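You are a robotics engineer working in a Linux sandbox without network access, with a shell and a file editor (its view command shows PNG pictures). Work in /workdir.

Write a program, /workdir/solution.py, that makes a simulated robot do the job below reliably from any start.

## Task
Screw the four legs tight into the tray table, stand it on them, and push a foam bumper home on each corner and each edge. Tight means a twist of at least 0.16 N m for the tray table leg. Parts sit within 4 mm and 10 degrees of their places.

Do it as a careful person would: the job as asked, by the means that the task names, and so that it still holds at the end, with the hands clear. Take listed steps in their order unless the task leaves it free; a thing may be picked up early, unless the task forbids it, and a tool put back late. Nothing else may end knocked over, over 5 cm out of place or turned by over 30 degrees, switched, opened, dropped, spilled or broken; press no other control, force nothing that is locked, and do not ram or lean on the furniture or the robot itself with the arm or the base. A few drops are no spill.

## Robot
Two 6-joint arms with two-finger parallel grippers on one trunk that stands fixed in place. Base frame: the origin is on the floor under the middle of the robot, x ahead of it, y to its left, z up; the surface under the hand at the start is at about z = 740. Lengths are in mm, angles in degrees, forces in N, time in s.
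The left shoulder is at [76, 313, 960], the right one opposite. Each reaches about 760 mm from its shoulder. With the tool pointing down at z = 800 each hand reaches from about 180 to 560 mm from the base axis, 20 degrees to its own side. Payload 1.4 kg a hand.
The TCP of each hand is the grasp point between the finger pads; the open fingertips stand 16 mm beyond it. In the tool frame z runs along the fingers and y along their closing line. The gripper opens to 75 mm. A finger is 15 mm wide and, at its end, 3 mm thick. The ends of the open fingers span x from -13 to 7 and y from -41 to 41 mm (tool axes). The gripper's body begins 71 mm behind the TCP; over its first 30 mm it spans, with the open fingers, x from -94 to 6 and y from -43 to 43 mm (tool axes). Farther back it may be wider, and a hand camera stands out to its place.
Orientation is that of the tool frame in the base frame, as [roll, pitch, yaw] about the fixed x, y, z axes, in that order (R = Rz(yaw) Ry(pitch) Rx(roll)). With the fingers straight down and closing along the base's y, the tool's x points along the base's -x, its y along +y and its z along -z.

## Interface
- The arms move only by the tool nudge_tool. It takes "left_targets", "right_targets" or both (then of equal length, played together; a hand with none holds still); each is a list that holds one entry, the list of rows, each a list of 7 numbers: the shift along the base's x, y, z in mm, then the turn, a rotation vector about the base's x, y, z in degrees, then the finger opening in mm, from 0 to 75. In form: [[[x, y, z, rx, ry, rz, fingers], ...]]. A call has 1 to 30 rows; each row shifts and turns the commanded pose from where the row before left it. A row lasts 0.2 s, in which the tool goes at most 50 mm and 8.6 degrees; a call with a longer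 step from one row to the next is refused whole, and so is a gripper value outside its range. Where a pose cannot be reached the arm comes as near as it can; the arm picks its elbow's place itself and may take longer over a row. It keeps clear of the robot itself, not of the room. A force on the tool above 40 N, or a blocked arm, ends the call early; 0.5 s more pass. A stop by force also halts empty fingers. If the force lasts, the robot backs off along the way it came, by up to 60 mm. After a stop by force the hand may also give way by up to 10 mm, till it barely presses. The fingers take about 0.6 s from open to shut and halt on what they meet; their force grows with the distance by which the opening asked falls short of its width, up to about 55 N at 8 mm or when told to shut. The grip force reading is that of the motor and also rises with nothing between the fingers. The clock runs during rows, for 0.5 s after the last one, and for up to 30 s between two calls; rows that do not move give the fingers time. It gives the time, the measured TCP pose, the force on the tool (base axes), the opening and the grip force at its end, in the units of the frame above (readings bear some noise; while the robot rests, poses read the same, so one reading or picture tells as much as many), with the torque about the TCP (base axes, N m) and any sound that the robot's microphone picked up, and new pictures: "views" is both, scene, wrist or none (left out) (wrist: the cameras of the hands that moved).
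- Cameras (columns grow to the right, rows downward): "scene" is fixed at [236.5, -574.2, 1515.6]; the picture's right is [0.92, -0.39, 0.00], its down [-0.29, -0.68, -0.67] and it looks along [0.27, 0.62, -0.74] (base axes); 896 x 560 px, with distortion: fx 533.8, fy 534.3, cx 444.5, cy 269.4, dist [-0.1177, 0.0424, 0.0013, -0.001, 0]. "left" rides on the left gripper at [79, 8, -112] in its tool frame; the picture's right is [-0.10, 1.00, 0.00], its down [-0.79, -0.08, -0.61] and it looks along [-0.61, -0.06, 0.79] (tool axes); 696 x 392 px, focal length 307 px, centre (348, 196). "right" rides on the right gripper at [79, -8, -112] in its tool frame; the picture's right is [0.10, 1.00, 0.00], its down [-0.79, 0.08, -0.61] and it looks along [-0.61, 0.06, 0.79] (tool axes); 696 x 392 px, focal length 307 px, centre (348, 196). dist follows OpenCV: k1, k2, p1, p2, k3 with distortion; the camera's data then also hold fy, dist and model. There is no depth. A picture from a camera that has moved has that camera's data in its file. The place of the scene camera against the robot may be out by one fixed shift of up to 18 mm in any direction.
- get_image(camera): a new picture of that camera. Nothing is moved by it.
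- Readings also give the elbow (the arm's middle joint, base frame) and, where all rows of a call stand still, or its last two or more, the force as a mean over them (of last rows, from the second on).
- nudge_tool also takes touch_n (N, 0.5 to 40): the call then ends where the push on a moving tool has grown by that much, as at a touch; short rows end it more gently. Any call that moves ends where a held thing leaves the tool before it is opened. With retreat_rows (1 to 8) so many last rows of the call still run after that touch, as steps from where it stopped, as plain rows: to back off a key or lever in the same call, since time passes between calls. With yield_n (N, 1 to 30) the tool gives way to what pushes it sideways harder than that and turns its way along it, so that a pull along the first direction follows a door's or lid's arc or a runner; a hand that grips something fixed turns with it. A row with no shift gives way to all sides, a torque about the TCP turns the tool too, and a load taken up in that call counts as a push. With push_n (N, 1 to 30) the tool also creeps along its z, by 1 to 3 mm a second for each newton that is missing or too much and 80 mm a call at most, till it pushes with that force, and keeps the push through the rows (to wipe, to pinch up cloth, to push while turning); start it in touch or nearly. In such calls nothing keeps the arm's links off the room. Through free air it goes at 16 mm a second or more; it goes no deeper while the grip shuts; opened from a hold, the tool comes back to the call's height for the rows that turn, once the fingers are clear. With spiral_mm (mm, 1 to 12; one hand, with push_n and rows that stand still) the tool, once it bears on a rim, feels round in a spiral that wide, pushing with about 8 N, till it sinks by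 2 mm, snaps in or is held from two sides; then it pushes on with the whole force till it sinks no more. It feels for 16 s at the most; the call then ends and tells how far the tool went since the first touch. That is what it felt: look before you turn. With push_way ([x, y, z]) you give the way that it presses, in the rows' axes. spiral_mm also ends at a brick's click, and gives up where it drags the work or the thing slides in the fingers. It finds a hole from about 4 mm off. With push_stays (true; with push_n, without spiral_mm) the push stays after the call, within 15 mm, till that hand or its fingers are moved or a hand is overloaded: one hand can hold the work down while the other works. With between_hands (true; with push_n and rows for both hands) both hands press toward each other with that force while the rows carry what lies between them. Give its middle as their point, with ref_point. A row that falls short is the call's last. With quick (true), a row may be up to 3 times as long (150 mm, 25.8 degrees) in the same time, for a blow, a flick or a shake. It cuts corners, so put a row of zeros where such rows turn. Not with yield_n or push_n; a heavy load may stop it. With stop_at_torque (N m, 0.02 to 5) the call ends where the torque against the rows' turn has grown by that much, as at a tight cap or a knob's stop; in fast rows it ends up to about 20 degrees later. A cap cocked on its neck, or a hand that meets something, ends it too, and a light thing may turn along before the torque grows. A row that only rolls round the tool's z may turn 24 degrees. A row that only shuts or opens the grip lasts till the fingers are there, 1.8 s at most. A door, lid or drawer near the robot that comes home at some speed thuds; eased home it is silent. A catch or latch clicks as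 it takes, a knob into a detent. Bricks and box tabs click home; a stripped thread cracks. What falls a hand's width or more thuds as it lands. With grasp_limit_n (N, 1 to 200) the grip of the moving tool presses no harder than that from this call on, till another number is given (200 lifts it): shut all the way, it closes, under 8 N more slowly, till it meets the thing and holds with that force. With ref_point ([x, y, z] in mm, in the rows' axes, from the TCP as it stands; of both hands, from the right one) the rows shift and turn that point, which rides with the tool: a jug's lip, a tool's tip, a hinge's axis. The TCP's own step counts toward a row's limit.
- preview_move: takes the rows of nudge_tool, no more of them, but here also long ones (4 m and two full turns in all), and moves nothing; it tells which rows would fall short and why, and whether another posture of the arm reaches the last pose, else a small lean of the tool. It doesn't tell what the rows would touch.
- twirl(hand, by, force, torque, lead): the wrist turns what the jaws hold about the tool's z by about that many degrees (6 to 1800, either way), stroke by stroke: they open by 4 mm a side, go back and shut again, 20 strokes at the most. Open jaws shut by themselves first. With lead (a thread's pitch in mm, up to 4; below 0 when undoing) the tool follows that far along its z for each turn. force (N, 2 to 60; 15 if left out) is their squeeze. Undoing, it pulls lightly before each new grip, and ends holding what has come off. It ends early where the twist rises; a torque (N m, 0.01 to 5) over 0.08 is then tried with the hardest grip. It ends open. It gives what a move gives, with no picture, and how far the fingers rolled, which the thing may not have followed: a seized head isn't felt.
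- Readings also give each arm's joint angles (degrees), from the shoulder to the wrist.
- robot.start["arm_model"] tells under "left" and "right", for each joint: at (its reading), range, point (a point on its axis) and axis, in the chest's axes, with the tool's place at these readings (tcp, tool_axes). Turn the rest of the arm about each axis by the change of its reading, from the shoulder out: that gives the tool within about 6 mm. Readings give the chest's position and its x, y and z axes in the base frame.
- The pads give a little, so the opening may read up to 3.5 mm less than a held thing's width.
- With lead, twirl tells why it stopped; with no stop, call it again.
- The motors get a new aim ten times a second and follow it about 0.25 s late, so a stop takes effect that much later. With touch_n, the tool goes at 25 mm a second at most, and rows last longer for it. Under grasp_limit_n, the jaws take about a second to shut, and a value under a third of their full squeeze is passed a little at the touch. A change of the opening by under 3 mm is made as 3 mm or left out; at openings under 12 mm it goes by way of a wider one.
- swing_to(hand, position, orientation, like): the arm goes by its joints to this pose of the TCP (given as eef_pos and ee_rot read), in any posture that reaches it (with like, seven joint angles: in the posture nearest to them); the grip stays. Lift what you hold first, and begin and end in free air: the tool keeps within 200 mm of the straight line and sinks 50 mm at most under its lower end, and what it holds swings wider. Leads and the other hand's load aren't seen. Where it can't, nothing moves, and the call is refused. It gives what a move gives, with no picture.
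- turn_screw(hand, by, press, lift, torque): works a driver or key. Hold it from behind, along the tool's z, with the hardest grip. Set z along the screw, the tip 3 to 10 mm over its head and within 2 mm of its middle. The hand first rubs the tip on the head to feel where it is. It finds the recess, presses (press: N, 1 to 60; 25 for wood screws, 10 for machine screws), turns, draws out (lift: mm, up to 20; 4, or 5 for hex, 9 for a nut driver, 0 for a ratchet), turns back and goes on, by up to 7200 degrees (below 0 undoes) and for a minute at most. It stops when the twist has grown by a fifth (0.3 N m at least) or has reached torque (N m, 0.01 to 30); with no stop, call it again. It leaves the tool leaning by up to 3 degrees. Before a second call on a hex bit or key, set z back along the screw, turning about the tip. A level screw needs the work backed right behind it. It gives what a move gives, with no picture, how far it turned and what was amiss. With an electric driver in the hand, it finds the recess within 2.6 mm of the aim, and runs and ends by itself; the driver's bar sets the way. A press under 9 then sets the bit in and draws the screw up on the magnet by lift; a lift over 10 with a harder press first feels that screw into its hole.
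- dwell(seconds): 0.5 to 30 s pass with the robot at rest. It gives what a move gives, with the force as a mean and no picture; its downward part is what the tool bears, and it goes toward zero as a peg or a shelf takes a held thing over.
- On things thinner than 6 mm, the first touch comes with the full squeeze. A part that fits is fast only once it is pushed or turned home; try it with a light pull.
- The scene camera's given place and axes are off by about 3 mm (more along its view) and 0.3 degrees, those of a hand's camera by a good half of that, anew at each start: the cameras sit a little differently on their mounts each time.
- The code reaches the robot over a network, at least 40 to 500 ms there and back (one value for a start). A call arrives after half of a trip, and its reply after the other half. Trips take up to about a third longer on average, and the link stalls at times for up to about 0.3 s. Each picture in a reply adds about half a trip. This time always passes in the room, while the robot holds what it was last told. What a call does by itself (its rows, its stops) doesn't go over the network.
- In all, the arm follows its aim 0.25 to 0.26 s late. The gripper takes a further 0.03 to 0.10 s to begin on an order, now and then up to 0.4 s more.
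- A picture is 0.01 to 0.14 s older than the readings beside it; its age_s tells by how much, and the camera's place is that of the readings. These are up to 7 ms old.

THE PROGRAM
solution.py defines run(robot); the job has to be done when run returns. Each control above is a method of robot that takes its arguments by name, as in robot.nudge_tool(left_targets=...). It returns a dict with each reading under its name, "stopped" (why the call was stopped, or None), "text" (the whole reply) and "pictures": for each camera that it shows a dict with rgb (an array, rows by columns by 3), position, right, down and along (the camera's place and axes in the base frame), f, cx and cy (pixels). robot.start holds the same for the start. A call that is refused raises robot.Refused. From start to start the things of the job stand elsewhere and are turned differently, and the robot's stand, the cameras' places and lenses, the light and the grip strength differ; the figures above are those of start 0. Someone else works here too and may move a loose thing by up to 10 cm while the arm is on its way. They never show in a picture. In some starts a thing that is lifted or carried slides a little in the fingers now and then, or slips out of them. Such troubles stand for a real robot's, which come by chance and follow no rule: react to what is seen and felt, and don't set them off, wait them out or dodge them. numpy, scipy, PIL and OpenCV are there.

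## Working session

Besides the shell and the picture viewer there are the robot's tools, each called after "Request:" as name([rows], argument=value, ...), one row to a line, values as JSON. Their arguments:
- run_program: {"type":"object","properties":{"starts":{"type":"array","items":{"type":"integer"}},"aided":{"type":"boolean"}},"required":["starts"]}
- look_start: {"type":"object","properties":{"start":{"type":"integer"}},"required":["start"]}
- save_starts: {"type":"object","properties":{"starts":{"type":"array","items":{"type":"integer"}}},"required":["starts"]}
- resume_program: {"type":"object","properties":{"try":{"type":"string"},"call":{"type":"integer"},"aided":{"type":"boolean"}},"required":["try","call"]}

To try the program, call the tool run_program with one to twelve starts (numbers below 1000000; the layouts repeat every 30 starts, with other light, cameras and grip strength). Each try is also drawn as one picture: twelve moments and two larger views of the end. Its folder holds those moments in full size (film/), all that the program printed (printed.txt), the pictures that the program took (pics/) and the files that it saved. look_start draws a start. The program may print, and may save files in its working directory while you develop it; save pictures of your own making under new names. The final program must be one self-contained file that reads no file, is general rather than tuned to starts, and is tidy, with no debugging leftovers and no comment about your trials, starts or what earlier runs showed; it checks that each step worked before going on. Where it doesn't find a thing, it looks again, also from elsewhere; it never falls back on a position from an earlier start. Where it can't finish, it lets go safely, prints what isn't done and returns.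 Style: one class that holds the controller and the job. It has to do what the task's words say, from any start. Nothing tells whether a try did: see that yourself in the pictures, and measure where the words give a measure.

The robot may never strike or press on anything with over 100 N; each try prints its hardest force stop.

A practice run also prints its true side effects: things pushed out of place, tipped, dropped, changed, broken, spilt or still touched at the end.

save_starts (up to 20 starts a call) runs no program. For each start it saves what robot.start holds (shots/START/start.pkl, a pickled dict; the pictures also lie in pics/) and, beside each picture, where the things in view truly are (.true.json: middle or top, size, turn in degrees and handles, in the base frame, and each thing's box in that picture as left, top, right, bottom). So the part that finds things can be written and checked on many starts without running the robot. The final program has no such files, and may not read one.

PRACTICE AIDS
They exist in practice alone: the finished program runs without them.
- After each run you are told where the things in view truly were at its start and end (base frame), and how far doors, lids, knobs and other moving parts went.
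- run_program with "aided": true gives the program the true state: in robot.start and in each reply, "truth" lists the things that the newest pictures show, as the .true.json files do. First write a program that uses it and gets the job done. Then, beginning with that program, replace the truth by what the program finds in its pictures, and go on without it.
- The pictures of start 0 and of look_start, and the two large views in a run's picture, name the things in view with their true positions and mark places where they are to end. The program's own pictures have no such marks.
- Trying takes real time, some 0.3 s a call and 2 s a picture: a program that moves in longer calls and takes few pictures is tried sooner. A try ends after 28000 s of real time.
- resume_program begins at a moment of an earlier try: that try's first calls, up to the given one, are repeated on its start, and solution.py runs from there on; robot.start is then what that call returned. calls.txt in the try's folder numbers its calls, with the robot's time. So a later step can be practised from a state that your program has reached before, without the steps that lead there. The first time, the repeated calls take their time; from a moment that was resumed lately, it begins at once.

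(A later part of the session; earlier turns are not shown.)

```bash
cd /workdir; cat src/e_motion.py
```

```text
    # ------------------------------------------------------------------------------------ moving

    def read(self, reply):
        self.snaps += "snap" in reply["text"]
        for hand, arm in self.arms.items():
            joints, finer = from_readings(hand, reply[hand + "_joint angles"]), solve(hand, read_pose(reply, hand))
            joints = finer if np.abs(finer - joints).max() < 0.4 else joints
            arm.width = reply[hand + "_grip_width"]
            if np.abs(joints - arm.joints).max() + np.abs(arm.command - joints - arm.lag).max() > 0.02:
                self.set_joints(hand, joints, arm.command - joints)

    def take_over(self, hand):
        """Commands the arm to where it is: a stop, or many rows, leave its command unknown."""
        arm = self.arms[hand]
        arm.command = arm.aim = np.clip(arm.joints, LOWEST, HIGHEST)
        arm.load, arm.way, arm.lag, arm.placed = np.zeros(6), np.zeros(6), np.zeros(6), None
        arm.rows = 0
        pose = tool(hand, arm.command)
        angles = Rotation.from_matrix(pose[:3, :3]).as_euler("xyz", degrees=True)
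        try:
            self.read(self.robot.swing_to(hand=hand, position=pose[:3, 3].tolist(),
                                          orientation=angles.tolist(),
                                          like=to_readings(hand, arm.command)))
        except self.robot.Refused:
            pass

    def friction(self, hand, joints):
        """How far each joint's command has to lead for it to move."""
        return self.arms[hand].friction + LOADED_FRICTION * np.abs(own_weight(chain(hand, joints)))

    def rows_for(self, tracks, hold, stretch=1):
        """Turns tracks of aims and loads into rows that make up for friction and the slow wrist."""
        commands = {}
        for hand, track in tracks.items():
            arm = self.arms[hand]
            track = np.concatenate([track, track[-1:].repeat(hold, 0)])
            steps = np.diff(track, axis=0)[:, :6]
            lead = np.concatenate([(steps[:-1] + steps[1:]) / 2, np.zeros((1, 6))]) * LEAD_ROWS
            commands[hand] = [arm.command]
            for point, step, ahead, friction in zip(track[1:], steps, lead, self.friction(hand, track[1:, :6])):
                arm.way = np.where(np.abs(step) > 0.01, np.sign(step), arm.way)
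                commands[hand].append(np.clip(
                    point[:6] + point[6:] + ahead + arm.bias + arm.way * friction, LOWEST, HIGHEST))
            arm.rows += len(steps)
            arm.aim, arm.load, arm.command = track[-1, :6], track[-1, 6:], commands[hand][-1]
        for _ in range(6):
            poses = {hand: tool(hand, np.array(joints)) for hand, joints in commands.items()}
            rows = {hand: difference(pose[1:], pose[:-1]) for hand, pose in poses.items()}
            too_long = np.any([(length(row[:, :3]) > 49 * stretch) | (length(row[:, 3:]) > 8.5 * stretch)
                               for row in rows.values()], 0)
            if not too_long.any():
                break
            for joints in commands.values():
                for i in np.flatnonzero(too_long)[::-1]:
                    joints.insert(i + 1, (joints[i] + joints[i + 1]) / 2)
        return {hand: np.c_[row, np.full(len(row), self.arms[hand].opening)] for hand, row in rows.items()}

    def send(self, rows, **options):
        """Plays rows, and tells why they were cut short if they were; both arms are then taken over."""
        count = len(next(iter(rows.values())))
        for first in range(0, count, 30):
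            targets = {hand + "_targets": [row[first:first + 30].tolist()] for hand, row in rows.items()}
            self.reply = self.robot.nudge_tool(**targets, **options)
            self.read(self.reply)
            trouble = self.reply["stopped"] or "out of reach" * ("out of reach" in self.reply["text"])
            if not trouble and first + 30 >= count and any(self.is_astray(hand) for hand in rows):
                trouble = "the arm didn't follow"
            if trouble:
                for hand in HANDS if self.reply["stopped"] else rows:
                    self.take_over(hand)
                return trouble
        return None

    def is_astray(self, hand):
        arm = self.arms[hand]
        return not arm.load.any() and np.abs(arm.aim - arm.joints).max() > 12

    def drive(self, paths, pace=1.0, hold=1, loads=None, fingers=(None, None), at_once=False,
              least=1e-3, may_stop=False, **options):
        """Moves arms together through joint angles.

        Loads are command offsets that make forces; fingers are openings for before and after;
        least is the least number of rows for each step.  At once means in one call: an arm that
        ends a call under a heavy load counts as blocked.
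        """
        points = {}
        for hand, path in paths.items():
            arm, path = self.arms[hand], np.reshape(path, (-1, 6))
            load = np.broadcast_to(0 if loads is None else loads[hand], path.shape)
            start = np.r_[arm.joints if loads is None else arm.aim, arm.load]
            points[hand] = np.vstack([start, np.c_[path, load]])
            arm.opening = arm.opening if fingers[0] is None else float(fingers[0])
        rows_needed = least
        for hand, track in points.items():
            poses = tool(hand, track[:, :6] + track[:, 6:])
            steps = difference(poses[1:], poses[:-1])
            rows_needed = np.maximum(rows_needed, np.max(
                [length(steps[:, :3]) / 38, length(steps[:, 3:]) / 6.5,
                 np.abs(np.diff(track, axis=0)).max(1) / 7], 0) / pace)
        clock = np.r_[0, np.cumsum(rows_needed)]
        if at_once:
            clock *= min(1, 22.9 / clock[-1])
        parts, is_quick = int(np.ceil(clock[-1] / 23)), bool(pace > 1.1)
        before = {hand: self.arms[hand].joints for hand in paths}
        for part in range(parts):
            count = int(np.ceil(clock[-1] / parts * 1.1 + min(clock[-1], 1.5) - 0.3)) or 1
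            speeds = np.minimum(np.minimum(np.arange(count) + 1, count - np.arange(count)), 2.5)
            times = (part + np.r_[0, np.cumsum(speeds)] / speeds.sum()) * clock[-1] / parts
            tracks = {hand: np.transpose([np.interp(times, clock, column) for column in track.T])
                      for hand, track in points.items()}
            rows = self.rows_for(tracks, hold if part == parts - 1 else 0, 3 if is_quick else 1)
            for hand in paths:
                if part == 0 and fingers[0] is not None:
                    rows[hand] = np.vstack([self.finger_row(hand, fingers[0]), rows[hand]])
                if part == parts - 1 and fingers[1] is not None:
                    rows[hand] = np.vstack([rows[hand], self.finger_row(hand, fingers[1])])
            stopped = self.send(rows, **options, **({"quick": True} if is_quick else {}))
            if stopped and may_stop:
                return
            if stopped:
                raise RuntimeError(f"a move was stopped: {stopped}")
        if loads is None and hold >= 2 and fingers[1] is None:
            for hand in paths:
                self.learn_friction(hand, before[hand])

    def learn_friction(self, hand, before):
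        arm = self.arms[hand]
        miss = (arm.aim - arm.joints) * (np.abs(arm.aim - before) > 1)
        if np.abs(miss).max() < 1.6:
            arm.lessons += 1
            miss *= max(1 / (arm.lessons + 5), 0.05)
            arm.bias = np.clip(arm.bias + miss, -0.8, 0.8)
            arm.friction = np.clip(arm.friction + miss * arm.way, 0.4 * IDLE_FRICTION, 2 * IDLE_FRICTION)

    def settle(self, hand, pose, tolerances, tries=3):
        """Corrects the tool till it is within these tolerances of a pose; gives the share that it misses by."""
        arm = self.arms[hand]
        for attempt in range(tries + 1):
            miss = np.abs(difference(pose, self.place(hand)) / tolerances).max()
            if miss < 1 or attempt == tries:
                return miss
            step = self.joints_for(hand, pose, arm.lag) - arm.joints
            worth_it = np.abs(step) > np.array([0.2, 0.1, 0.1, 0.3, 0.3, 0.5])
            start = np.where(worth_it, arm.joints, arm.aim)
            trim = np.where(step * arm.way > 0, arm.load + arm.aim - start, arm.load * ~worth_it)
            self.send(self.rows_for({hand: np.c_[[start, start + worth_it * step], [trim, trim]]}, 2))

    def glide(self, hand, poses, pace=0.4, hold=2, **options):
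        """Moves the tool straight to a pose, or through several."""
        if poses.ndim == 2:
            poses = straight(self.place(hand), poses, 4)
        self.drive({hand: self.joint_path(hand, poses)}, pace, hold, **options)

    def joint_path(self, hand, poses, loads=0.0):
        """The readings along a way, with the backlash that each joint's direction brings."""
        arm = self.arms[hand]
        steps = np.diff(self.joints_for(hand, np.concatenate([[self.place(hand)], poses])), axis=0)
        ways = np.where(np.abs(steps) > 0.02, np.sign(steps), arm.way)
        return self.joints_for(hand, poses, ways * FRICTION + loads)

    def exert(self, moves, pace=0.4, hold=1, **options):
        """Moves tools together; moves gives each hand's poses, and the forces and moments to exert there."""
        paths, loads = {}, {}
        for hand, (poses, forces, *moments) in moves.items():
            frames = chain(hand, self.joints_for(hand, poses))
            twisting = sum((joint_axes(frames) * moment[..., None, :]).sum(-1) for moment in moments)
            loads[hand] = (torques(frames, frames[:, 6, :3, 3], forces) + twisting) / STIFFNESS
            paths[hand] = self.joint_path(hand, poses, loads[hand])
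        self.drive(paths, pace, hold, loads, **options)

    def relax(self, *hands):
        """Takes the strain out of arms that press on something."""
        for hand in hands:
            self.arms[hand].way = np.zeros(6)
        self.drive({hand: self.arms[hand].joints for hand in hands})

    def finger_row(self, hand, opening):
        self.arms[hand].opening = float(opening)
        return np.array([[0] * 6 + [opening]], float)

    def grip(self, hand, opening, **options):
        """Sets the fingers and gives the width that they come to."""
        self.send({hand: self.finger_row(hand, opening)}, **options)
        return self.arms[hand].width

    def pictures(self, *hands):
        self.send({hand: self.finger_row(hand, self.arms[hand].opening) for hand in hands}, views="wrist")
        return [self.view_of(hand, self.reply["pictures"][hand]) for hand in hands]

    def look(self, hand):
        """Takes a picture and tells how well it bears out each thing."""
        return self.absorb(self.pictures(hand)[0])

    # ---------------------------------------------------------------------------------- planning

    def riders(self, name):
        """All things that move with this hand or thing."""
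        return [rider for child, thing in self.things.items() if thing.parent == name
                for rider in [child] + self.riders(child)]

    def spheres_of(self, names, frame=None):
        """The spheres that cover these things, in the frame of a hand, a thing or the base."""
        return np.concatenate([np.zeros((0, 4))] + [
            placed_spheres(inverse(self.place(frame)) @ self.place(name),
                           SHAPES[self.things[name].kind].spheres) for name in names])

    def spheres_now(self, hand):
        return arm_spheres(self.arm_now(hand)[0], self.arms[hand].width)

    def gap_from(self, names, spheres):
        """The least distance of each set of spheres from these things."""
        flat, gaps = spheres.reshape(-1, 4), [np.full(spheres.shape[:-1], 99.0)]
        low, high = (flat[:, :3] - flat[:, 3:]).min(0), (flat[:, :3] + flat[:, 3:]).max(0)
        for name in names:
            pose = self.place(name)
            for part in SHAPES[self.things[name].kind].solids:
                middle = (pose @ part.frame)[:3, 3]
                if length(middle - np.clip(middle, low, high)) < length(part.half) + 40:
                    gaps.append(gap_to(part, pose, spheres))
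        return np.min(gaps, (0, -1))

    def clearance(self, spheres, ignore=(), floor=True):
        """The least distance of each set of spheres from the things, the desk and the robot's stand."""
        gaps = [gap_to(part, np.eye(4), spheres) for part in ROBOT_SOLIDS]
        if floor:
            board = np.abs(spheres[..., :2] - self.place("board")[:2, 3])
            level = np.where((board < BOARD_HALF + 3 + spheres[..., 3:]).all(-1), BOARD_TOP, DESK)
            gaps.append(spheres[..., 2] - spheres[..., 3] - level)
        if self.things["tray"].lost:
            top = self.spheres_of(self.table_parts())[:, 2].max() + 15
            gaps.append(gap_to(solid((-280, 280), (-280, 280), (0, top), True),
                               shift(*self.place("tray")[:2, 3], 0), spheres))
        names = [name for name in self.things if name not in ignore]
        return np.minimum(np.min(gaps, (0, -1)), self.gap_from(names, spheres))

    def spheres_at(self, hand, joints, opening):
        spheres = arm_spheres(self.frames(hand, joints), opening)
        spheres[..., 3] += np.clip(spheres[..., 3] - 6, 0, 4)
        return spheres

    def spheres_taken(self, hand):
        """The room that an arm takes up, and where the robot itself believes it to be."""
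        arm = self.arms[hand]
        return np.concatenate([self.spheres_now(hand)[SPARSE], arm_spheres(chain(hand, arm.command), arm.width)[SPARSE]])

    def arm_clearance(self, hand, joints, opening, ignore=(), other=True):
        """The clearance of an arm at these readings; what it holds isn't counted."""
        spheres = self.spheres_at(hand, joints, opening)
        gaps = np.minimum(self.clearance(spheres, list(ignore) + self.riders(hand)), gap_to_self(hand, joints) + 10)
        if other:
            gaps = np.minimum(gaps, between(spheres[..., SPARSE, :], self.spheres_taken(OTHER[hand])) - ARM_GAP + 10)
        return gaps

    def way_clearance(self, hand, joints):
        """The clearance of an arm and of what it holds, at each of these readings."""
        arm, riders = self.arms[hand], self.riders(hand)
        gaps = self.arm_clearance(hand, joints, max(arm.width, arm.opening))
        if riders:
            spheres = placed_spheres(self.frames(hand, joints)[..., 6, :, :], self.spheres_of(riders, hand))
            gaps = np.minimum(gaps, self.clearance(spheres, riders))
            gaps = np.minimum(gaps, between(spheres, self.spheres_now(OTHER[hand])[SPARSE]) - 15)
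        return gaps

    def route(self, hand, goal):
        """A path of joint angles to the goal that keeps clear of everything, or None."""
        start = self.arms[hand].joints
        ends = np.array([start, goal])
        end_gaps, poses = self.way_clearance(hand, ends), self.frames(hand, ends)[:, 6]

        def raised(end, height, back=0):
            shares = np.array([1, 0.75, 0.5])
            options = self.joints_for(hand, shift(0, 0, height * shares) @ poses[end] @ shift(0, 0, -back * shares))
            fine = slack(options) > -25
            return np.clip(options[np.argmax(fine)], LOWEST + 2, HIGHEST - 2) if fine.any() else ends[end]

        detours = [[]] + [[raised(0, first), raised(1, second)] for first, second in
                          ((40, 40), (100, 40), (40, 100), (100, 100), (170, 170))]
        for count in range(120):
            lifts = self.random.uniform(-20, (140, 70), (2, 2)).clip(0)
            middle = (start + goal) / 2 + self.random.normal([0, -20, -10, 0, 0, 0], [15, 15, 15, 15, 15, 30])
            detours.append([raised(0, *lifts[0]), *[np.clip(middle, LOWEST + 5, HIGHEST - 5)] * (count % 2),
                            raised(1, *lifts[1])])
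        best, least = None, -8
        for detour in detours:
            path = subdivided(np.array([start, *detour, goal]), 2.5)
            run = np.r_[0, np.cumsum(length(np.diff(tool(hand, path)[:, :3, 3], axis=0)))]
            needed = np.minimum(22, np.minimum(end_gaps[0] - 2 + run / 6, end_gaps[1] - 2 + (run[-1] - run) / 6))
            spare = (self.way_clearance(hand, path) - needed).min()
            if spare > least:
                best, least = path[1:], spare
            if spare >= 0:
                break
        return best

    def travel(self, hand, goal, hold=1, room=90):
        """Takes an arm to these joint angles, moving the other one out of the way if need be."""
        other = OTHER[hand]
        may_move = not self.arms[other].held
        if self.arms[hand].rows > 150:
            self.take_over(hand)
        if may_move and between(self.spheres_at(hand, goal, 50), self.spheres_now(other)) < room:
            self.park(other)
        path = self.route(hand, goal)
        if path is None and may_move:
            self.park(other)
            path = self.route(hand, goal)
        if path is None:
            raise RuntimeError(f"the {hand} arm has no free way")
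        self.follow(hand, path, hold)

    def follow(self, hand, path, hold):
        """Goes along a route, the slower the nearer it comes to something."""
        joints = np.vstack([self.arms[hand].joints, path])
        steps = length(np.diff(self.spheres_at(hand, joints, 0)[:, [0, 34, 46], :3], axis=0)).max(1)
        gaps = ndimage.minimum_filter1d(self.way_clearance(hand, joints), 3)[1:]
        pace = 1.0 if self.arms[hand].held else 1.4
        self.drive({hand: path}, pace, hold, least=pace * steps / np.interp(gaps, (3, 12, 22), (12, 25, 80)) + 1e-3)

    def is_parked(self, hand):
        return np.abs(self.arms[hand].joints - PARKED * MIRROR[hand]).max() < 6

    def park(self, hand):
        if not self.is_parked(hand):
            path = self.route(hand, PARKED * MIRROR[hand])
            if path is None:
                raise RuntimeError(f"the {hand} arm has no free way back")
            self.follow(hand, path, 0)

    def rate(self, hand, poses):
        """The joint angles for sequences of poses, and how awkward each is: infinite if out of reach."""
        rough = solve(hand, inverse(self.footing(hand)) @ poses) - self.arms[hand].errors[ZERO]
        room = slack(rough).min(-1)
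        cost = (np.maximum(9 - room, 0) ** 2 / 20 + (np.abs(rough[..., 4]).max(-1) / 70) ** 4
                + (np.abs(rough[..., 5]).max(-1) / 130) ** 2)
        return rough, np.where(room > 2.5, cost, np.inf)

    def feasible(self, hand, poses, costs, opening, ignore=(), margin=2.5, enough=40, carried=None):
        """The costs of sequences of poses, with awkwardness and closeness added; the cheapest only.

        Carried gives things that move along, and their motion at each pose of the sequence.
        """
        costs, checked = costs + self.rate(hand, poses)[1], np.full(len(poses), np.inf)
        order = np.argsort(costs)[:min(3000, np.isfinite(costs).sum())]
        batch = max(20, 500 // poses.shape[1])
        for first in range(0, len(order), batch):
            chosen = order[first:first + batch]
            joints = self.joints_for(hand, poses[chosen])
            spheres = self.spheres_at(hand, joints, opening)
            gaps = self.clearance(spheres, [*ignore, *self.riders(hand), *(carried[0] if carried else ())])
            gaps = np.minimum(gaps, gap_to_self(hand, joints) - 7)
            if carried:
                gaps = np.minimum(gaps, self.gap_from(carried[0], placed_spheres(inverse(carried[1]), spheres)))
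            gaps = gaps.min(-1)
            checked[chosen] = np.where(gaps > margin, costs[chosen] + 4 / np.maximum(gaps, 1), np.inf)
            if np.isfinite(checked).sum() >= enough:
                break
        return checked

    # ----------------------------------------------------------------------------------- finding

    def survey(self):
        """Looks over the desk from several sides, finds all things and calibrates the arms."""
        for hand in HANDS:
            self.take_over(hand)
            self.arms[hand].opening = 0.0
        views = []
        for joints in SURVEY:
            self.drive({hand: joints * MIRROR[hand] for hand in HANDS}, hold=2)
            views += self.pictures(*HANDS)
        if not self.search("board", views):
            raise RuntimeError("the work board was not found")
        for name in PARTS[:1] + ["leaflet"] + PARTS[1:]:
            if not self.search(name, views):
                self.lose(name)
        self.revisit(views, [name for name in self.things if self.is_known(name)])
        self.views = views
```

```bash
cd /workdir; cat src/c_clearance.py src/f_handling.py
```

```text
# ------------------------------------------------------------------------------------ clearance

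# Spheres as (x, z, radius) in a finger's plane, and as (x, y, z, radius) in the frames of the links.
FINGER_SPHERES = np.array([
    [-2, 14, 1.6], [6, 14, 1.6], [-8, 5, 2], [6, 5, 2], [-13, -3, 2.3], [5.5, -3, 2.3],
    [-19, -12, 2.8], [-7, -12, 2.8], [5, -12, 2.8], [-29, -28, 6], [-13, -28, 6], [2, -28, 6],
    [-42, -50, 11], [-22, -50, 11], [-3, -50, 11], [-64, -64, 11], [-84, -68, 11]])
BODY_SPHERES = np.array([[x, y, -86, 17] for x in (-79, -44, -9) for y in (-28, 0, 28)]
                        + [[-44, 0, -122, 34], [15, 0, -125, 16], [48, 0, -125, 16], [88, 0, -125, 30]])
LINK_SPHERES = {1: np.array([[0, 0, z, 48] for z in (135, 200, 264)]),
                2: np.array([[-60, 0, z, 40] for z in (20, 75, 130, 185, 240)]),
                3: np.array([[0, 0, 37, 38], [-35, 0, 70, 34], [0, 0, 74, 38], [-70, 0, 88, 38]])}
SHOULDER_SPHERES = np.array([[0, 0, 0, 62], [0, 0, 70, 44], [0, 0, 135, 44], [0, 0, 200, 44]])
ARM_GAP, SPARSE = 38.0, np.r_[0, 7, 12, 15, 17, 24, 29, 32, 34, 36, 40, 42:59]


def hand_spheres(opening):
    """The spheres, as rows of place and radius, that cover a hand; the fingers' come first."""
    x, z, radius = FINGER_SPHERES.T
    return np.concatenate([np.c_[x, side * (opening / 2 + radius), z, radius] for side in (-1, 1)]
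                          + [BODY_SPHERES])


def arm_spheres(frames, opening):
    groups = {6: hand_spheres(opening), **LINK_SPHERES}
    return np.concatenate([placed_spheres(frames[..., link, :, :], spheres)
                           for link, spheres in groups.items()], -2)


def placed_spheres(pose, spheres):
    centres = carry(pose, spheres[..., :3])
    return np.concatenate([centres, np.broadcast_to(spheres[..., 3:], centres.shape[:-1] + (1,))], -1)


ROBOT_SOLIDS = [solid((-100, 174), (-440, 440), (780, 860)), solid((-95, -5), (-45, 45), (860, 2000), True)] + [
    solid((10, 110), (y - 50, y + 50), (860, 985), True) for y in (-300, 300)]


def gap_to(part, pose, spheres):
    """The distance of each sphere from a solid of a thing that has this pose."""
    local = np.abs(carry(inverse(pose @ part.frame), spheres[..., :3]))
    excess = local - part.half
    if part.is_round:
        excess = np.stack([length(local[..., :2]) - part.half[0], excess[..., 2]], -1)
    return length(np.maximum(excess, 0)) + np.minimum(excess.max(-1), 0) - spheres[..., 3]


def between(first, second):
    """The least distance between two sets of spheres."""
    offsets = first[..., :, None, :] - second[..., None, :, :] * [1, 1, 1, -1]
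    return (length(offsets[..., :3]) - offsets[..., 3]).min((-1, -2))


def gap_to_self(hand, joints):
    """How far a hand at these readings stays from its own shoulder and from the robot's stand."""
    frames = chain(hand, joints)
    spheres = placed_spheres(frames[..., 6, :, :], np.vstack([BODY_SPHERES, [0, 0, 6, 8]]))
    return np.min([between(spheres, placed_spheres(frames[..., 1, :, :], SHOULDER_SPHERES))]
                  + [gap_to(part, np.eye(4), spheres).min(-1) for part in ROBOT_SOLIDS], 0)


def subdivided(path, step):
    """A path of joint angles with no joint moving by more than step from point to point."""
    counts = np.ceil(np.abs(np.diff(path, axis=0)).max(1) / step + 1e-6).astype(int)
    return np.concatenate([path[:1]] + [np.linspace(a, b, count + 1)[1:]
                                        for a, b, count in zip(path, path[1:], counts)])


def straight(start, end, count):
    """Poses on the straight way from start, which is left out, to end."""
    twist = difference(end, start)
    return np.array([moved(start, twist * (i + 1) / count) for i in range(count)])


FINGER_TAPER = 28.0
PUSH_OPENING = {"corner bumper": 28.0, "long bumper": 0.0, "short bumper": 0.0}


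def tip_height(poses, opening):
    """The height at which the fingers end."""
    spheres = placed_spheres(poses, hand_spheres(opening)[:2 * len(FINGER_SPHERES)])
    return (spheres[..., 2] - spheres[..., 3]).min(-1)


def gap_to_kind(kind, poses, opening):
    """The distance of a hand at these poses from a thing of this kind that lies at the origin."""
    spheres = placed_spheres(poses, hand_spheres(opening))
    return np.min([gap_to(part, np.eye(4), spheres) for part in SHAPES[kind].solids], (0, 2))


def bumper_grasps(kind):
    """Grasps across an upright bumper with their costs, and for each the way that brings it onto the rim.

    Tilted, the part of the slot that is farthest from the fingers slides down the rim till its upper
    lip lands on the top, and is then pressed on.  The held part stays out, so that there is room for
    the inner finger.  An edge bumper's end goes on just short of the corner bumper and then slides
    up to it.  The ways and their forces are in the frame of the bumper's place.
    """
    is_corner, half = kind == "corner bumper", SHAPES[kind].solids[0].half[0]
    spots = [37] if is_corner else (-45, -25, -5) if half > 100 else (-45, -33)
    along, lean, roll = grid(spots, np.arange(-60, 61, 7.5), (0, 180))
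    grasps = shift(along, 4, 0) @ pointing_down(0, lean) @ spin(2, roll)
    grasps = grasps @ shift(0, 0, (tip_height(grasps, FOAM_OPENING) + 10) / np.cos(lean * RAD))
    # Each step: along, out, up, tilt, share of the yaw; then the forces along, inward and down.
    if is_corner:
        mirror, lip, yaw = np.eye(4)[[1, 0, 2, 3]], shift(40, FOAM_LIP, TRAY_HALF[2]), 0 * along
        grasps = mirror @ grasps @ np.diag([1, -1, 1, 1])
        steps = [(-29, 34, 40, 9, 0, 0, 0, 0), (-27, 24, 6, 9, 0, 0, 0, 0), (-29, 17, 7, 9, 0, 0, 1.5, 0),
                 (-29, 16, -1, 9, 0, 0, 2, 3.5), (-29, 11, 0, 3, 0, 0, 4, 3), (-29, 2, 0, 0, 0, 0, 5, 1)]
    else:
        mirror, lip = np.diag([-1, 1, 1, 1]), shift(half, FOAM_LIP, TRAY_HALF[2])
        yaw = np.arcsin(26 / (half - along - 14)) / RAD
        steps = [(0, 36, 40, 9, 0, 0, 0, 0), (0, 33, 5, 9, 0, 0, 0, 0), (-2, 25, 8, 9, 1, 0, 0, 0),
                 (-1, 17, 8, 9, 1, 0, 1, 0), (0, 16, -2, 9, 1, 0, 1.5, 3), (0, 11, -1, 3, 1, 0, 2.5, 2.5),
                 (1, 2, 0, 0, 1, 0, 3.5, 0.5), (4, 2, 0, 0, 1, 6, 2.5, 0)]
    steps = np.array(steps, float)
    aside, out, up, tilt, askew = steps.T[:5]
    turns = np.outer(yaw, askew)
    ways = (shift(aside - FOAM_WIDTH * np.sin(turns * RAD), -out, up) @ lip @ spin(2, turns) @ spin(0, -tilt)
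            @ inverse(lip))
    forces = steps[:, 5:] * [1, 1, -1]
    entries = [SimpleNamespace(poses=flip @ ways[i] @ flip, forces=forces @ flip[:3, :3], lip=(flip @ lip)[:3, 3],
                               grasp=flip @ grasps[i] @ np.diag([1, np.linalg.det(flip), 1, 1]),
                               cost=(lean[i] / 50) ** 2 + (not is_corner) * (half - along[i]) / 100)
               for flip in (np.eye(4), mirror) for i in np.flatnonzero(gap_to_kind(kind, grasps, 38) > 0)]
    return SimpleNamespace(**{key: np.array([vars(entry)[key] for entry in entries]) for key in vars(entries[0])})


def bumper_touches(kind):
    """Poses in which the fingers' edges touch an upright bumper's back, how they overhang it, and their costs."""
    opening = PUSH_OPENING[kind]
    turn, lean, side, roll = grid([0] if opening else (-25, 0, 25), np.arange(-37.5, 46, 7.5),
                                  np.arange(-24, 25, 8), (0, 180))
    overhang = np.where(roll, 0, FINGER_TAPER) - lean
    poses = pointing_down(heading(INWARD[kind]) + turn, lean, side) @ spin(2, roll)
    tips = np.interp(overhang, (-35, -15), (-5, -10 if opening else -22)) - opening / 2 * np.abs(poses[:, 2, 1])
    poses = shift(0, 0, tips - tip_height(poses, opening)) @ shift(*-70 * INWARD[kind]) @ poses
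    for _ in range(12):
        poses = shift(*np.outer(INWARD[kind], gap_to_kind(kind, poses, opening))) @ poses
    costs = (np.maximum(overhang, -10 - overhang).clip(0) / 20) ** 2 + (side / (16 if opening else 30)) ** 2 + (turn / 35) ** 2
    keep = (overhang < 40) & (length(poses[:, :2, 3]) < 32)
    return poses[keep], overhang[keep], costs[keep]


def push_line(kind, lying, endwise):
    """How to push a bumper that lies like this from its place: on which face, which ways, and to where.

    An edge bumper that lies askew is pushed where its lips meet the rim.  If its free end has then
    not cleared the corner bumper, it is pushed endwise.
    """
    inward, half, tip = INWARD[kind], SHAPES[kind].solids[0].half[0], np.sign(lying[1, 0])
    line = SimpleNamespace(face=np.eye(4), inward=inward, goal=np.eye(4), share=1,
                           sliding=unit(inward - np.minimum(lying[:3, 3], 0) * (inward > 0)))
    if kind != "corner bumper" and abs(lying[1, 0]) > 0.04:
        if endwise:
            return SimpleNamespace(face=shift(tip * (FOAM_BACK - half), -4, 0) @ spin(2, -90 * tip), inward=tip * X,
                                   goal=lying @ shift(5 * tip, 0, 0), share=0.65, sliding=tip * lying[:3, 0])
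        line.face = shift(np.clip((-15 - lying[1, 3]) / lying[1, 0], -half / 3, half / 3), 0, 0)
        line.sliding = unit(inward + 0.5 * tip * X)
    return line


def bumper_stops(kind):
    """Poses, from its place, in which a bumper comes to a stop on the rim."""
    if kind == "corner bumper":
        angle = np.array([-20, -10, 0, 10, 20])
        out = 49 * np.sin(angle * RAD)
        ramp = out * np.tan(angle * RAD)
        return shift(np.where(angle < 0, out, ramp), np.where(angle < 0, ramp, -out), 0) @ spin(2, angle)
    first, last = -np.transpose([(0, 0), (0, 9), (9, 0), (0, 20), (20, 0), (9, 9), (0, 32), (32, 0)])
    return shift(0, (first + last) / 2, 0) @ spin(2, (last - first) / (2 * SHAPES[kind].solids[0].half[0] * RAD))


ENTRIES = {kind: bumper_grasps(kind) for kind in SEATS}
TOUCHES = {kind: bumper_touches(kind) for kind in SEATS}
PUSHES, STEADYING, HOLD_DOWN, COUNTER = (18.0, 23.0, 27.0, 31.0), 11.0, 26.0, 0.5
PATIENCE = 22
WITHDRAWING = shift(0, 0, np.array([0, -45]))
MIRROR = {"left": np.ones(6), "right": np.array([-1, 1, 1, 1, -1, -1.0])}
PARKED = np.array([35, -15, 100, 80, 0, 0.0])
SURVEY = np.array([[-30, 0, 90, 80, 0, 0], [-25, 27, 62, 80, -40, 100], [30, 15, 90, 80, 20, 60],
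                   [15, 15, 90, 80, 40, -60], [-15, 30, 75, 80, -40, -100.0]])



    def in_sight(self, hand, cameras, points, opening):
        """Which points the hand's camera has in its picture, beside the fingers, from each of these poses."""
        mask = gripper_mask(hand, opening, self.arms[hand].size)
        mask[:12] = mask[:, :20] = mask[:, -20:] = True
        return sample(mask.astype(np.uint8), project(self.arms[hand], cameras, points), smooth=False, border=1) == 0

    def viewpoint(self, hand, points, ignore, away=170, facing=None, unlike=None):
        """Joint angles from which the hand's camera sees these points well, and their cost."""
        arm, middle, count = self.arms[hand], points.mean(0), 5000
        spots = middle + self.random.uniform((-260, -260, 30), (200, 260, 280), (count, 3))
        yaw, lean, side, roll = self.random.uniform((-25, -5, -30, -110), (25, 60, 30, 110), (count, 4)).T
        poses = shift(*spots.T) @ pointing_down(heading(spots - BASE[hand]) + yaw, lean, side) @ spin(2, roll)
        joints, costs = self.rate(hand, poses[:, None])
        joints, costs, cameras = (part[np.isfinite(costs)] for part in (joints[:, 0], costs, poses @ arm.lens))
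        shown = self.in_sight(hand, cameras, points, arm.opening)
        eyes = cameras[:, :3, 3]
        costs = costs / 4 + np.abs(length(eyes - middle) - away) / 60 + np.abs(joints - arm.joints).max(1) / 60
        if facing is not None:
            costs += 8 * np.maximum(0.72 - unit(eyes - middle) @ facing, 0)
        if unlike is not None:
            costs += 8 * np.maximum(unit(eyes - middle) @ unit(unlike - middle) - 0.75, 0)
        best = np.argsort(costs - 12 * shown.mean(1))[:80]
        if not len(best):
            return None, np.inf
        spheres = self.spheres_of([name for name in self.things if name not in ignore])
        sight = points - eyes[best, None]
        offsets = spheres[:, :3] - eyes[best, None]
        along = np.clip(unit(sight) @ np.swapaxes(offsets, 1, 2), 0, length(sight)[..., None] - 8)
        misses = length(offsets[:, None] - along[..., None] * unit(sight)[:, :, None]) - spheres[:, 3] + 3
        costs = costs[best] + 12 * (1 - (shown[best] & (misses.min(2) > 0)).mean(1))
        costs[self.arm_clearance(hand, joints[best], arm.opening, other=False) < 28] = np.inf
        return joints[best[np.argmin(costs)]], costs.min()

    def look_at(self, points, ignore, hands=HANDS, **wishes):
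        """Looks at some points with whichever free hand sees them best."""
        options = {hand: self.viewpoint(hand, points, ignore, **wishes)
                   for hand in hands if not self.arms[hand].held}
        hand = min(options, key=lambda hand: options[hand][1])
        if not np.isfinite(options[hand][1]):
            raise RuntimeError("no place to look from")
        self.travel(hand, options[hand][0], hold=2)
        return self.look(hand)

    def inspect(self, name, **wishes):
        """Looks at a thing; tells whether it is where it was believed to be."""
        points = carry(self.place(name), SHAPES[self.things[name].kind].probes[:14])
        return self.is_seen(name, self.look_at(points, [name] + self.riders(name), **wishes))

    def is_seen(self, name, support):
        return name in support and support[name].share > 0.62 and support[name].worst > 0.45

    def find(self, name):
        """Looks for a thing that isn't where it was: near its last place, then all over the desk."""
        last, views, board = self.place(name)[:3, 3], self.views[-1:], self.place("board")[:3, 3]
        last[2] = np.clip(last[2], BOARD_TOP, TABLE_HEIGHT)
        if name != "tray":
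            self.lose(name)
        self.things[name].lost = True
        spots = [board + [x, y, 0] for x in (-80, 150) for y in (330, 0, -330)]
        if self.is_standing():
            spots[1] = self.place("tray")[:3, 3]
        for spot in [last, last] + sorted(spots, key=lambda spot: length(spot - last)):
            eye = self.camera(views[-1].hand)[:3, 3] if views else None
            self.look_at(spot + block((-110, 0, 110), (-110, 0, 110), [15]), [name] + self.riders(name),
                         away=300, facing=Z, unlike=eye)
            views.append(self.views[-1])
            if name != "tray" and not self.is_known("tray"):
                raise RuntimeError("the tray is not where it was")
            if len(views) > 1 and self.search(name, views) and self.inspect(name):
                return
        if name != "tray":
            self.lose(name)
        self.things[name].lost = True
        raise RuntimeError(f"the {name} was not found")

    def check_slot(self, name):
        """Looks at an edge bumper from both sides, to tell its slot from its back."""
        across = unit(np.cross(self.place(name)[:3, 0], Z))
        self.things[name].is_clear = True
        for side in (1, -1):
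            self.inspect(name, facing=unit(side * across + 0.8 * Z))
        if self.is_known(name):
            self.things[name].lost = True
            pose = slot_turned_right([self.unexplained(view) for view in self.views[-2:]], self.place(name),
                                     SHAPES[self.things[name].kind].solids[0].half[0])
            L("   slot", name, pose[:3, 1], self.place(name)[:3, 1])
            self.put(name, pose, (2, 2, 0.5, 1, 1, 1))
            self.absorb(self.views[-1])

    def confirm(self, name, **wishes):
        """Makes sure of where a thing is."""
        if self.things[name].lost or not self.inspect(name, **wishes) and not self.inspect(name):
            self.find(name)

    # ---------------------------------------------------------------------------------- handling

    def resting_places(self, name, rests, room):
        """Poses in which a thing could be put down on the board or the tray, with room round it."""
        kind, board = SHAPES[self.things[name].kind], self.place("board")
        spots = carry(board, self.random.uniform((-150, -395, 50), (150, 395, 50), (12000 // (len(rests) + 5), 3)))
        spots[:, 2] = self.ground(spots)
        poses = (shift(*spots.T)[:, None] @ rests).reshape(-1, 4, 4)
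        spheres = placed_spheres(poses, kind.spheres[::2])
        rim = (spheres[:, :, None, :3] + 22 * block((-1, 1), (-1, 1), [0])).reshape(len(poses), -1, 3)
        is_level = np.abs(self.ground(rim * [1, 1, 0] + 999 * Z) - spots[:, 2:].repeat(len(rests), 0)) < 1
        studs = np.c_[carry(self.place("tray"), STUDS), np.full(4, 8)]
        gaps = np.minimum(self.clearance(spheres, [name, "tray"], floor=False), between(spheres, studs))
        return poses[is_level.all(1) & (gaps > room) & (poses[:, 0, 3] > 230)]

    def off_the_ground(self, name, grasps, opening):
        """How far each grasp has to be drawn back for the hand to stay off the ground."""
        poses = self.place(name) @ grasps
        spheres = placed_spheres(poses, hand_spheres(opening))
        lowest = (spheres[..., 2] - spheres[..., 3] - self.ground(spheres[..., :3])).min(-1)
        return np.maximum(2.6 - lowest, 0) / np.maximum(-poses[:, 2, 2], 0.05)

    def plan_move(self, name, hands, grasps, costs, opening, targets, target_costs):
        """The best hand, grasp and target for moving a thing, or None."""
        best, least = None, np.inf
        for hand in hands if len(targets) else ():
            variety = self.random.uniform(0, 8, len(grasps))
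            picks = self.feasible(hand, (self.place(name) @ grasps)[:, None] @ WITHDRAWING, costs + variety,
                                  opening, [name], margin=1.5, enough=250) - variety
            fine = np.flatnonzero(np.isfinite(picks))
            if not len(fine):
                continue
            grasp, target = self.random.choice(fine, 30000), self.random.integers(len(targets), size=30000)
            poses = targets[target] @ grasps[grasp]
            poses = np.concatenate([poses[:, None] @ WITHDRAWING, shift(0, 0, 30) @ poses[:, None]], 1)
            totals = self.feasible(hand, poses, picks[grasp] + target_costs[target], opening, [name], 1.5)
            i = np.argmin(totals)
            if totals[i] < least:
                least = totals[i]
                best = SimpleNamespace(hand=hand, grasp=grasps[grasp[i]], target=targets[target[i]], cost=least)
        return best

    def reach(self, hand, name, grasp, opening, back=WITHDRAWING[1]):
        """Brings the open fingers round a thing; the grasp is given in the thing's frame."""
        self.arms[hand].opening = opening
        before = self.place(name) @ grasp
        self.travel(hand, self.joints_for(hand, before @ back), hold=2)
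        support = self.look(hand)
        if name in support and support[name].share < 0.45 and self.things[name].seat is None:
            self.things[name].lost = True
        if not self.is_known(name) or not self.is_known("tray"):
            raise RuntimeError(f"the {name} or the tray is not where it was")
        pose = self.place(name) @ grasp
        miss = difference(pose, before)
        if length(miss[:3]) > 9 or length(miss[3:]) > 10:
            raise RuntimeError(f"the {name} has moved")
        self.glide(hand, straight(pose @ back, pose, 4), 0.5)

    def clasp(self, hand, name, width, squeeze=200):
        """Shuts the fingers on a thing that is this wide."""
        give = 18 if name in BUMPERS else 5
        if not -give < self.grip(hand, 0, grasp_limit_n=squeeze) - width < 3:
            self.release(hand, width + 20)
            self.loosen(name, (6, 6, 1, 2, 2, 6))
            raise RuntimeError(f"the {hand} hand missed the {name}")
        self.arms[hand].held = name

    def pick_up(self, hand, name, grasp, opening, width, squeeze=200):
        """Grips a thing and lifts it."""
        self.reach(hand, name, grasp, opening)
        self.clasp(hand, name, width, squeeze)
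        self.things[name].origin = self.place(name)
        self.attach(name, hand)
        self.loosen(name, (0.7, 3, 0.7, 4, 1, 4), self.place(hand))
        self.constrain(name, hand, self.place(hand), difference(np.eye(4), self.things[name].pose @ grasp),
                       [np.inf, 0.3, np.inf, 0.3, np.inf, 0.3])
        self.glide(hand, shift(0, 0, 35) @ self.place(hand), 0.5)

    def holding(self, hand, pose):
        """The pose of the tool that gives the thing in it this pose."""
        return pose @ inverse(self.things[self.arms[hand].held].pose)

    def check_hold(self, hand):
        """Looks at what the hand holds, which may have slid in the fingers."""
        name = self.arms[hand].held
        self.loosen(name, (0.5, 0.1, 0.5, 0.1, 0.7, 0.1), self.place(hand))
        self.look(hand)
        if self.arms[hand].width < 3:
            raise RuntimeError(f"the {name} slipped out of the fingers")
        if not self.is_known("tray"):
            raise RuntimeError("the tray is not where it was")

    def set_down(self, hand, target, opening):
        """Puts down what the hand holds."""
        name = self.arms[hand].held
        self.travel(hand, self.joints_for(hand, self.holding(hand, shift(0, 0, 25) @ target)), hold=2)
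        if name in LEGS:
            self.check_hold(hand)
        self.glide(hand, self.holding(hand, shift(0, 0, np.array([12, 5, 0, -2.5])) @ target), 0.3)
        self.attach(name, None)
        self.loosen(name, (1.5, 1.5, 2, 3, 3, 3))
        self.release(hand, opening)
        if abs(target[2, 2]) > 0.99:
            self.stands_upright(name)
        else:
            self.touches_ground(name)

    def back_off(self, hand):
        """Draws the hand away along whichever way leaves it the most room."""
        pose = self.place(hand)
        ways = unit(np.vstack([-pose[:3, 2], block((0, -1, 1), (0, -1, 1), [1]), -X]))
        poses = np.swapaxes(shift(*np.multiply.outer(ways, [10, 25, 45]).transpose(1, 2, 0)), 0, 1) @ pose
        joints = self.joints_for(hand, poses)
        gaps = self.way_clearance(hand, joints.reshape(-1, 6)).reshape(len(ways), -1)
        merits = np.minimum(gaps, 15).sum(1) + 2 * np.minimum(slack(joints), 0).sum(1) - 3 * ways @ pose[:3, 2]
        self.glide(hand, poses[np.argmax(merits)], 0.4, 0)

    def release(self, hand, opening, back=WITHDRAWING[1]):
        """Opens the fingers and draws them back."""
        self.arms[hand].held = None
        self.glide(hand, self.place(hand) @ back, 0.7, hold=0, fingers=(opening, None))
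```

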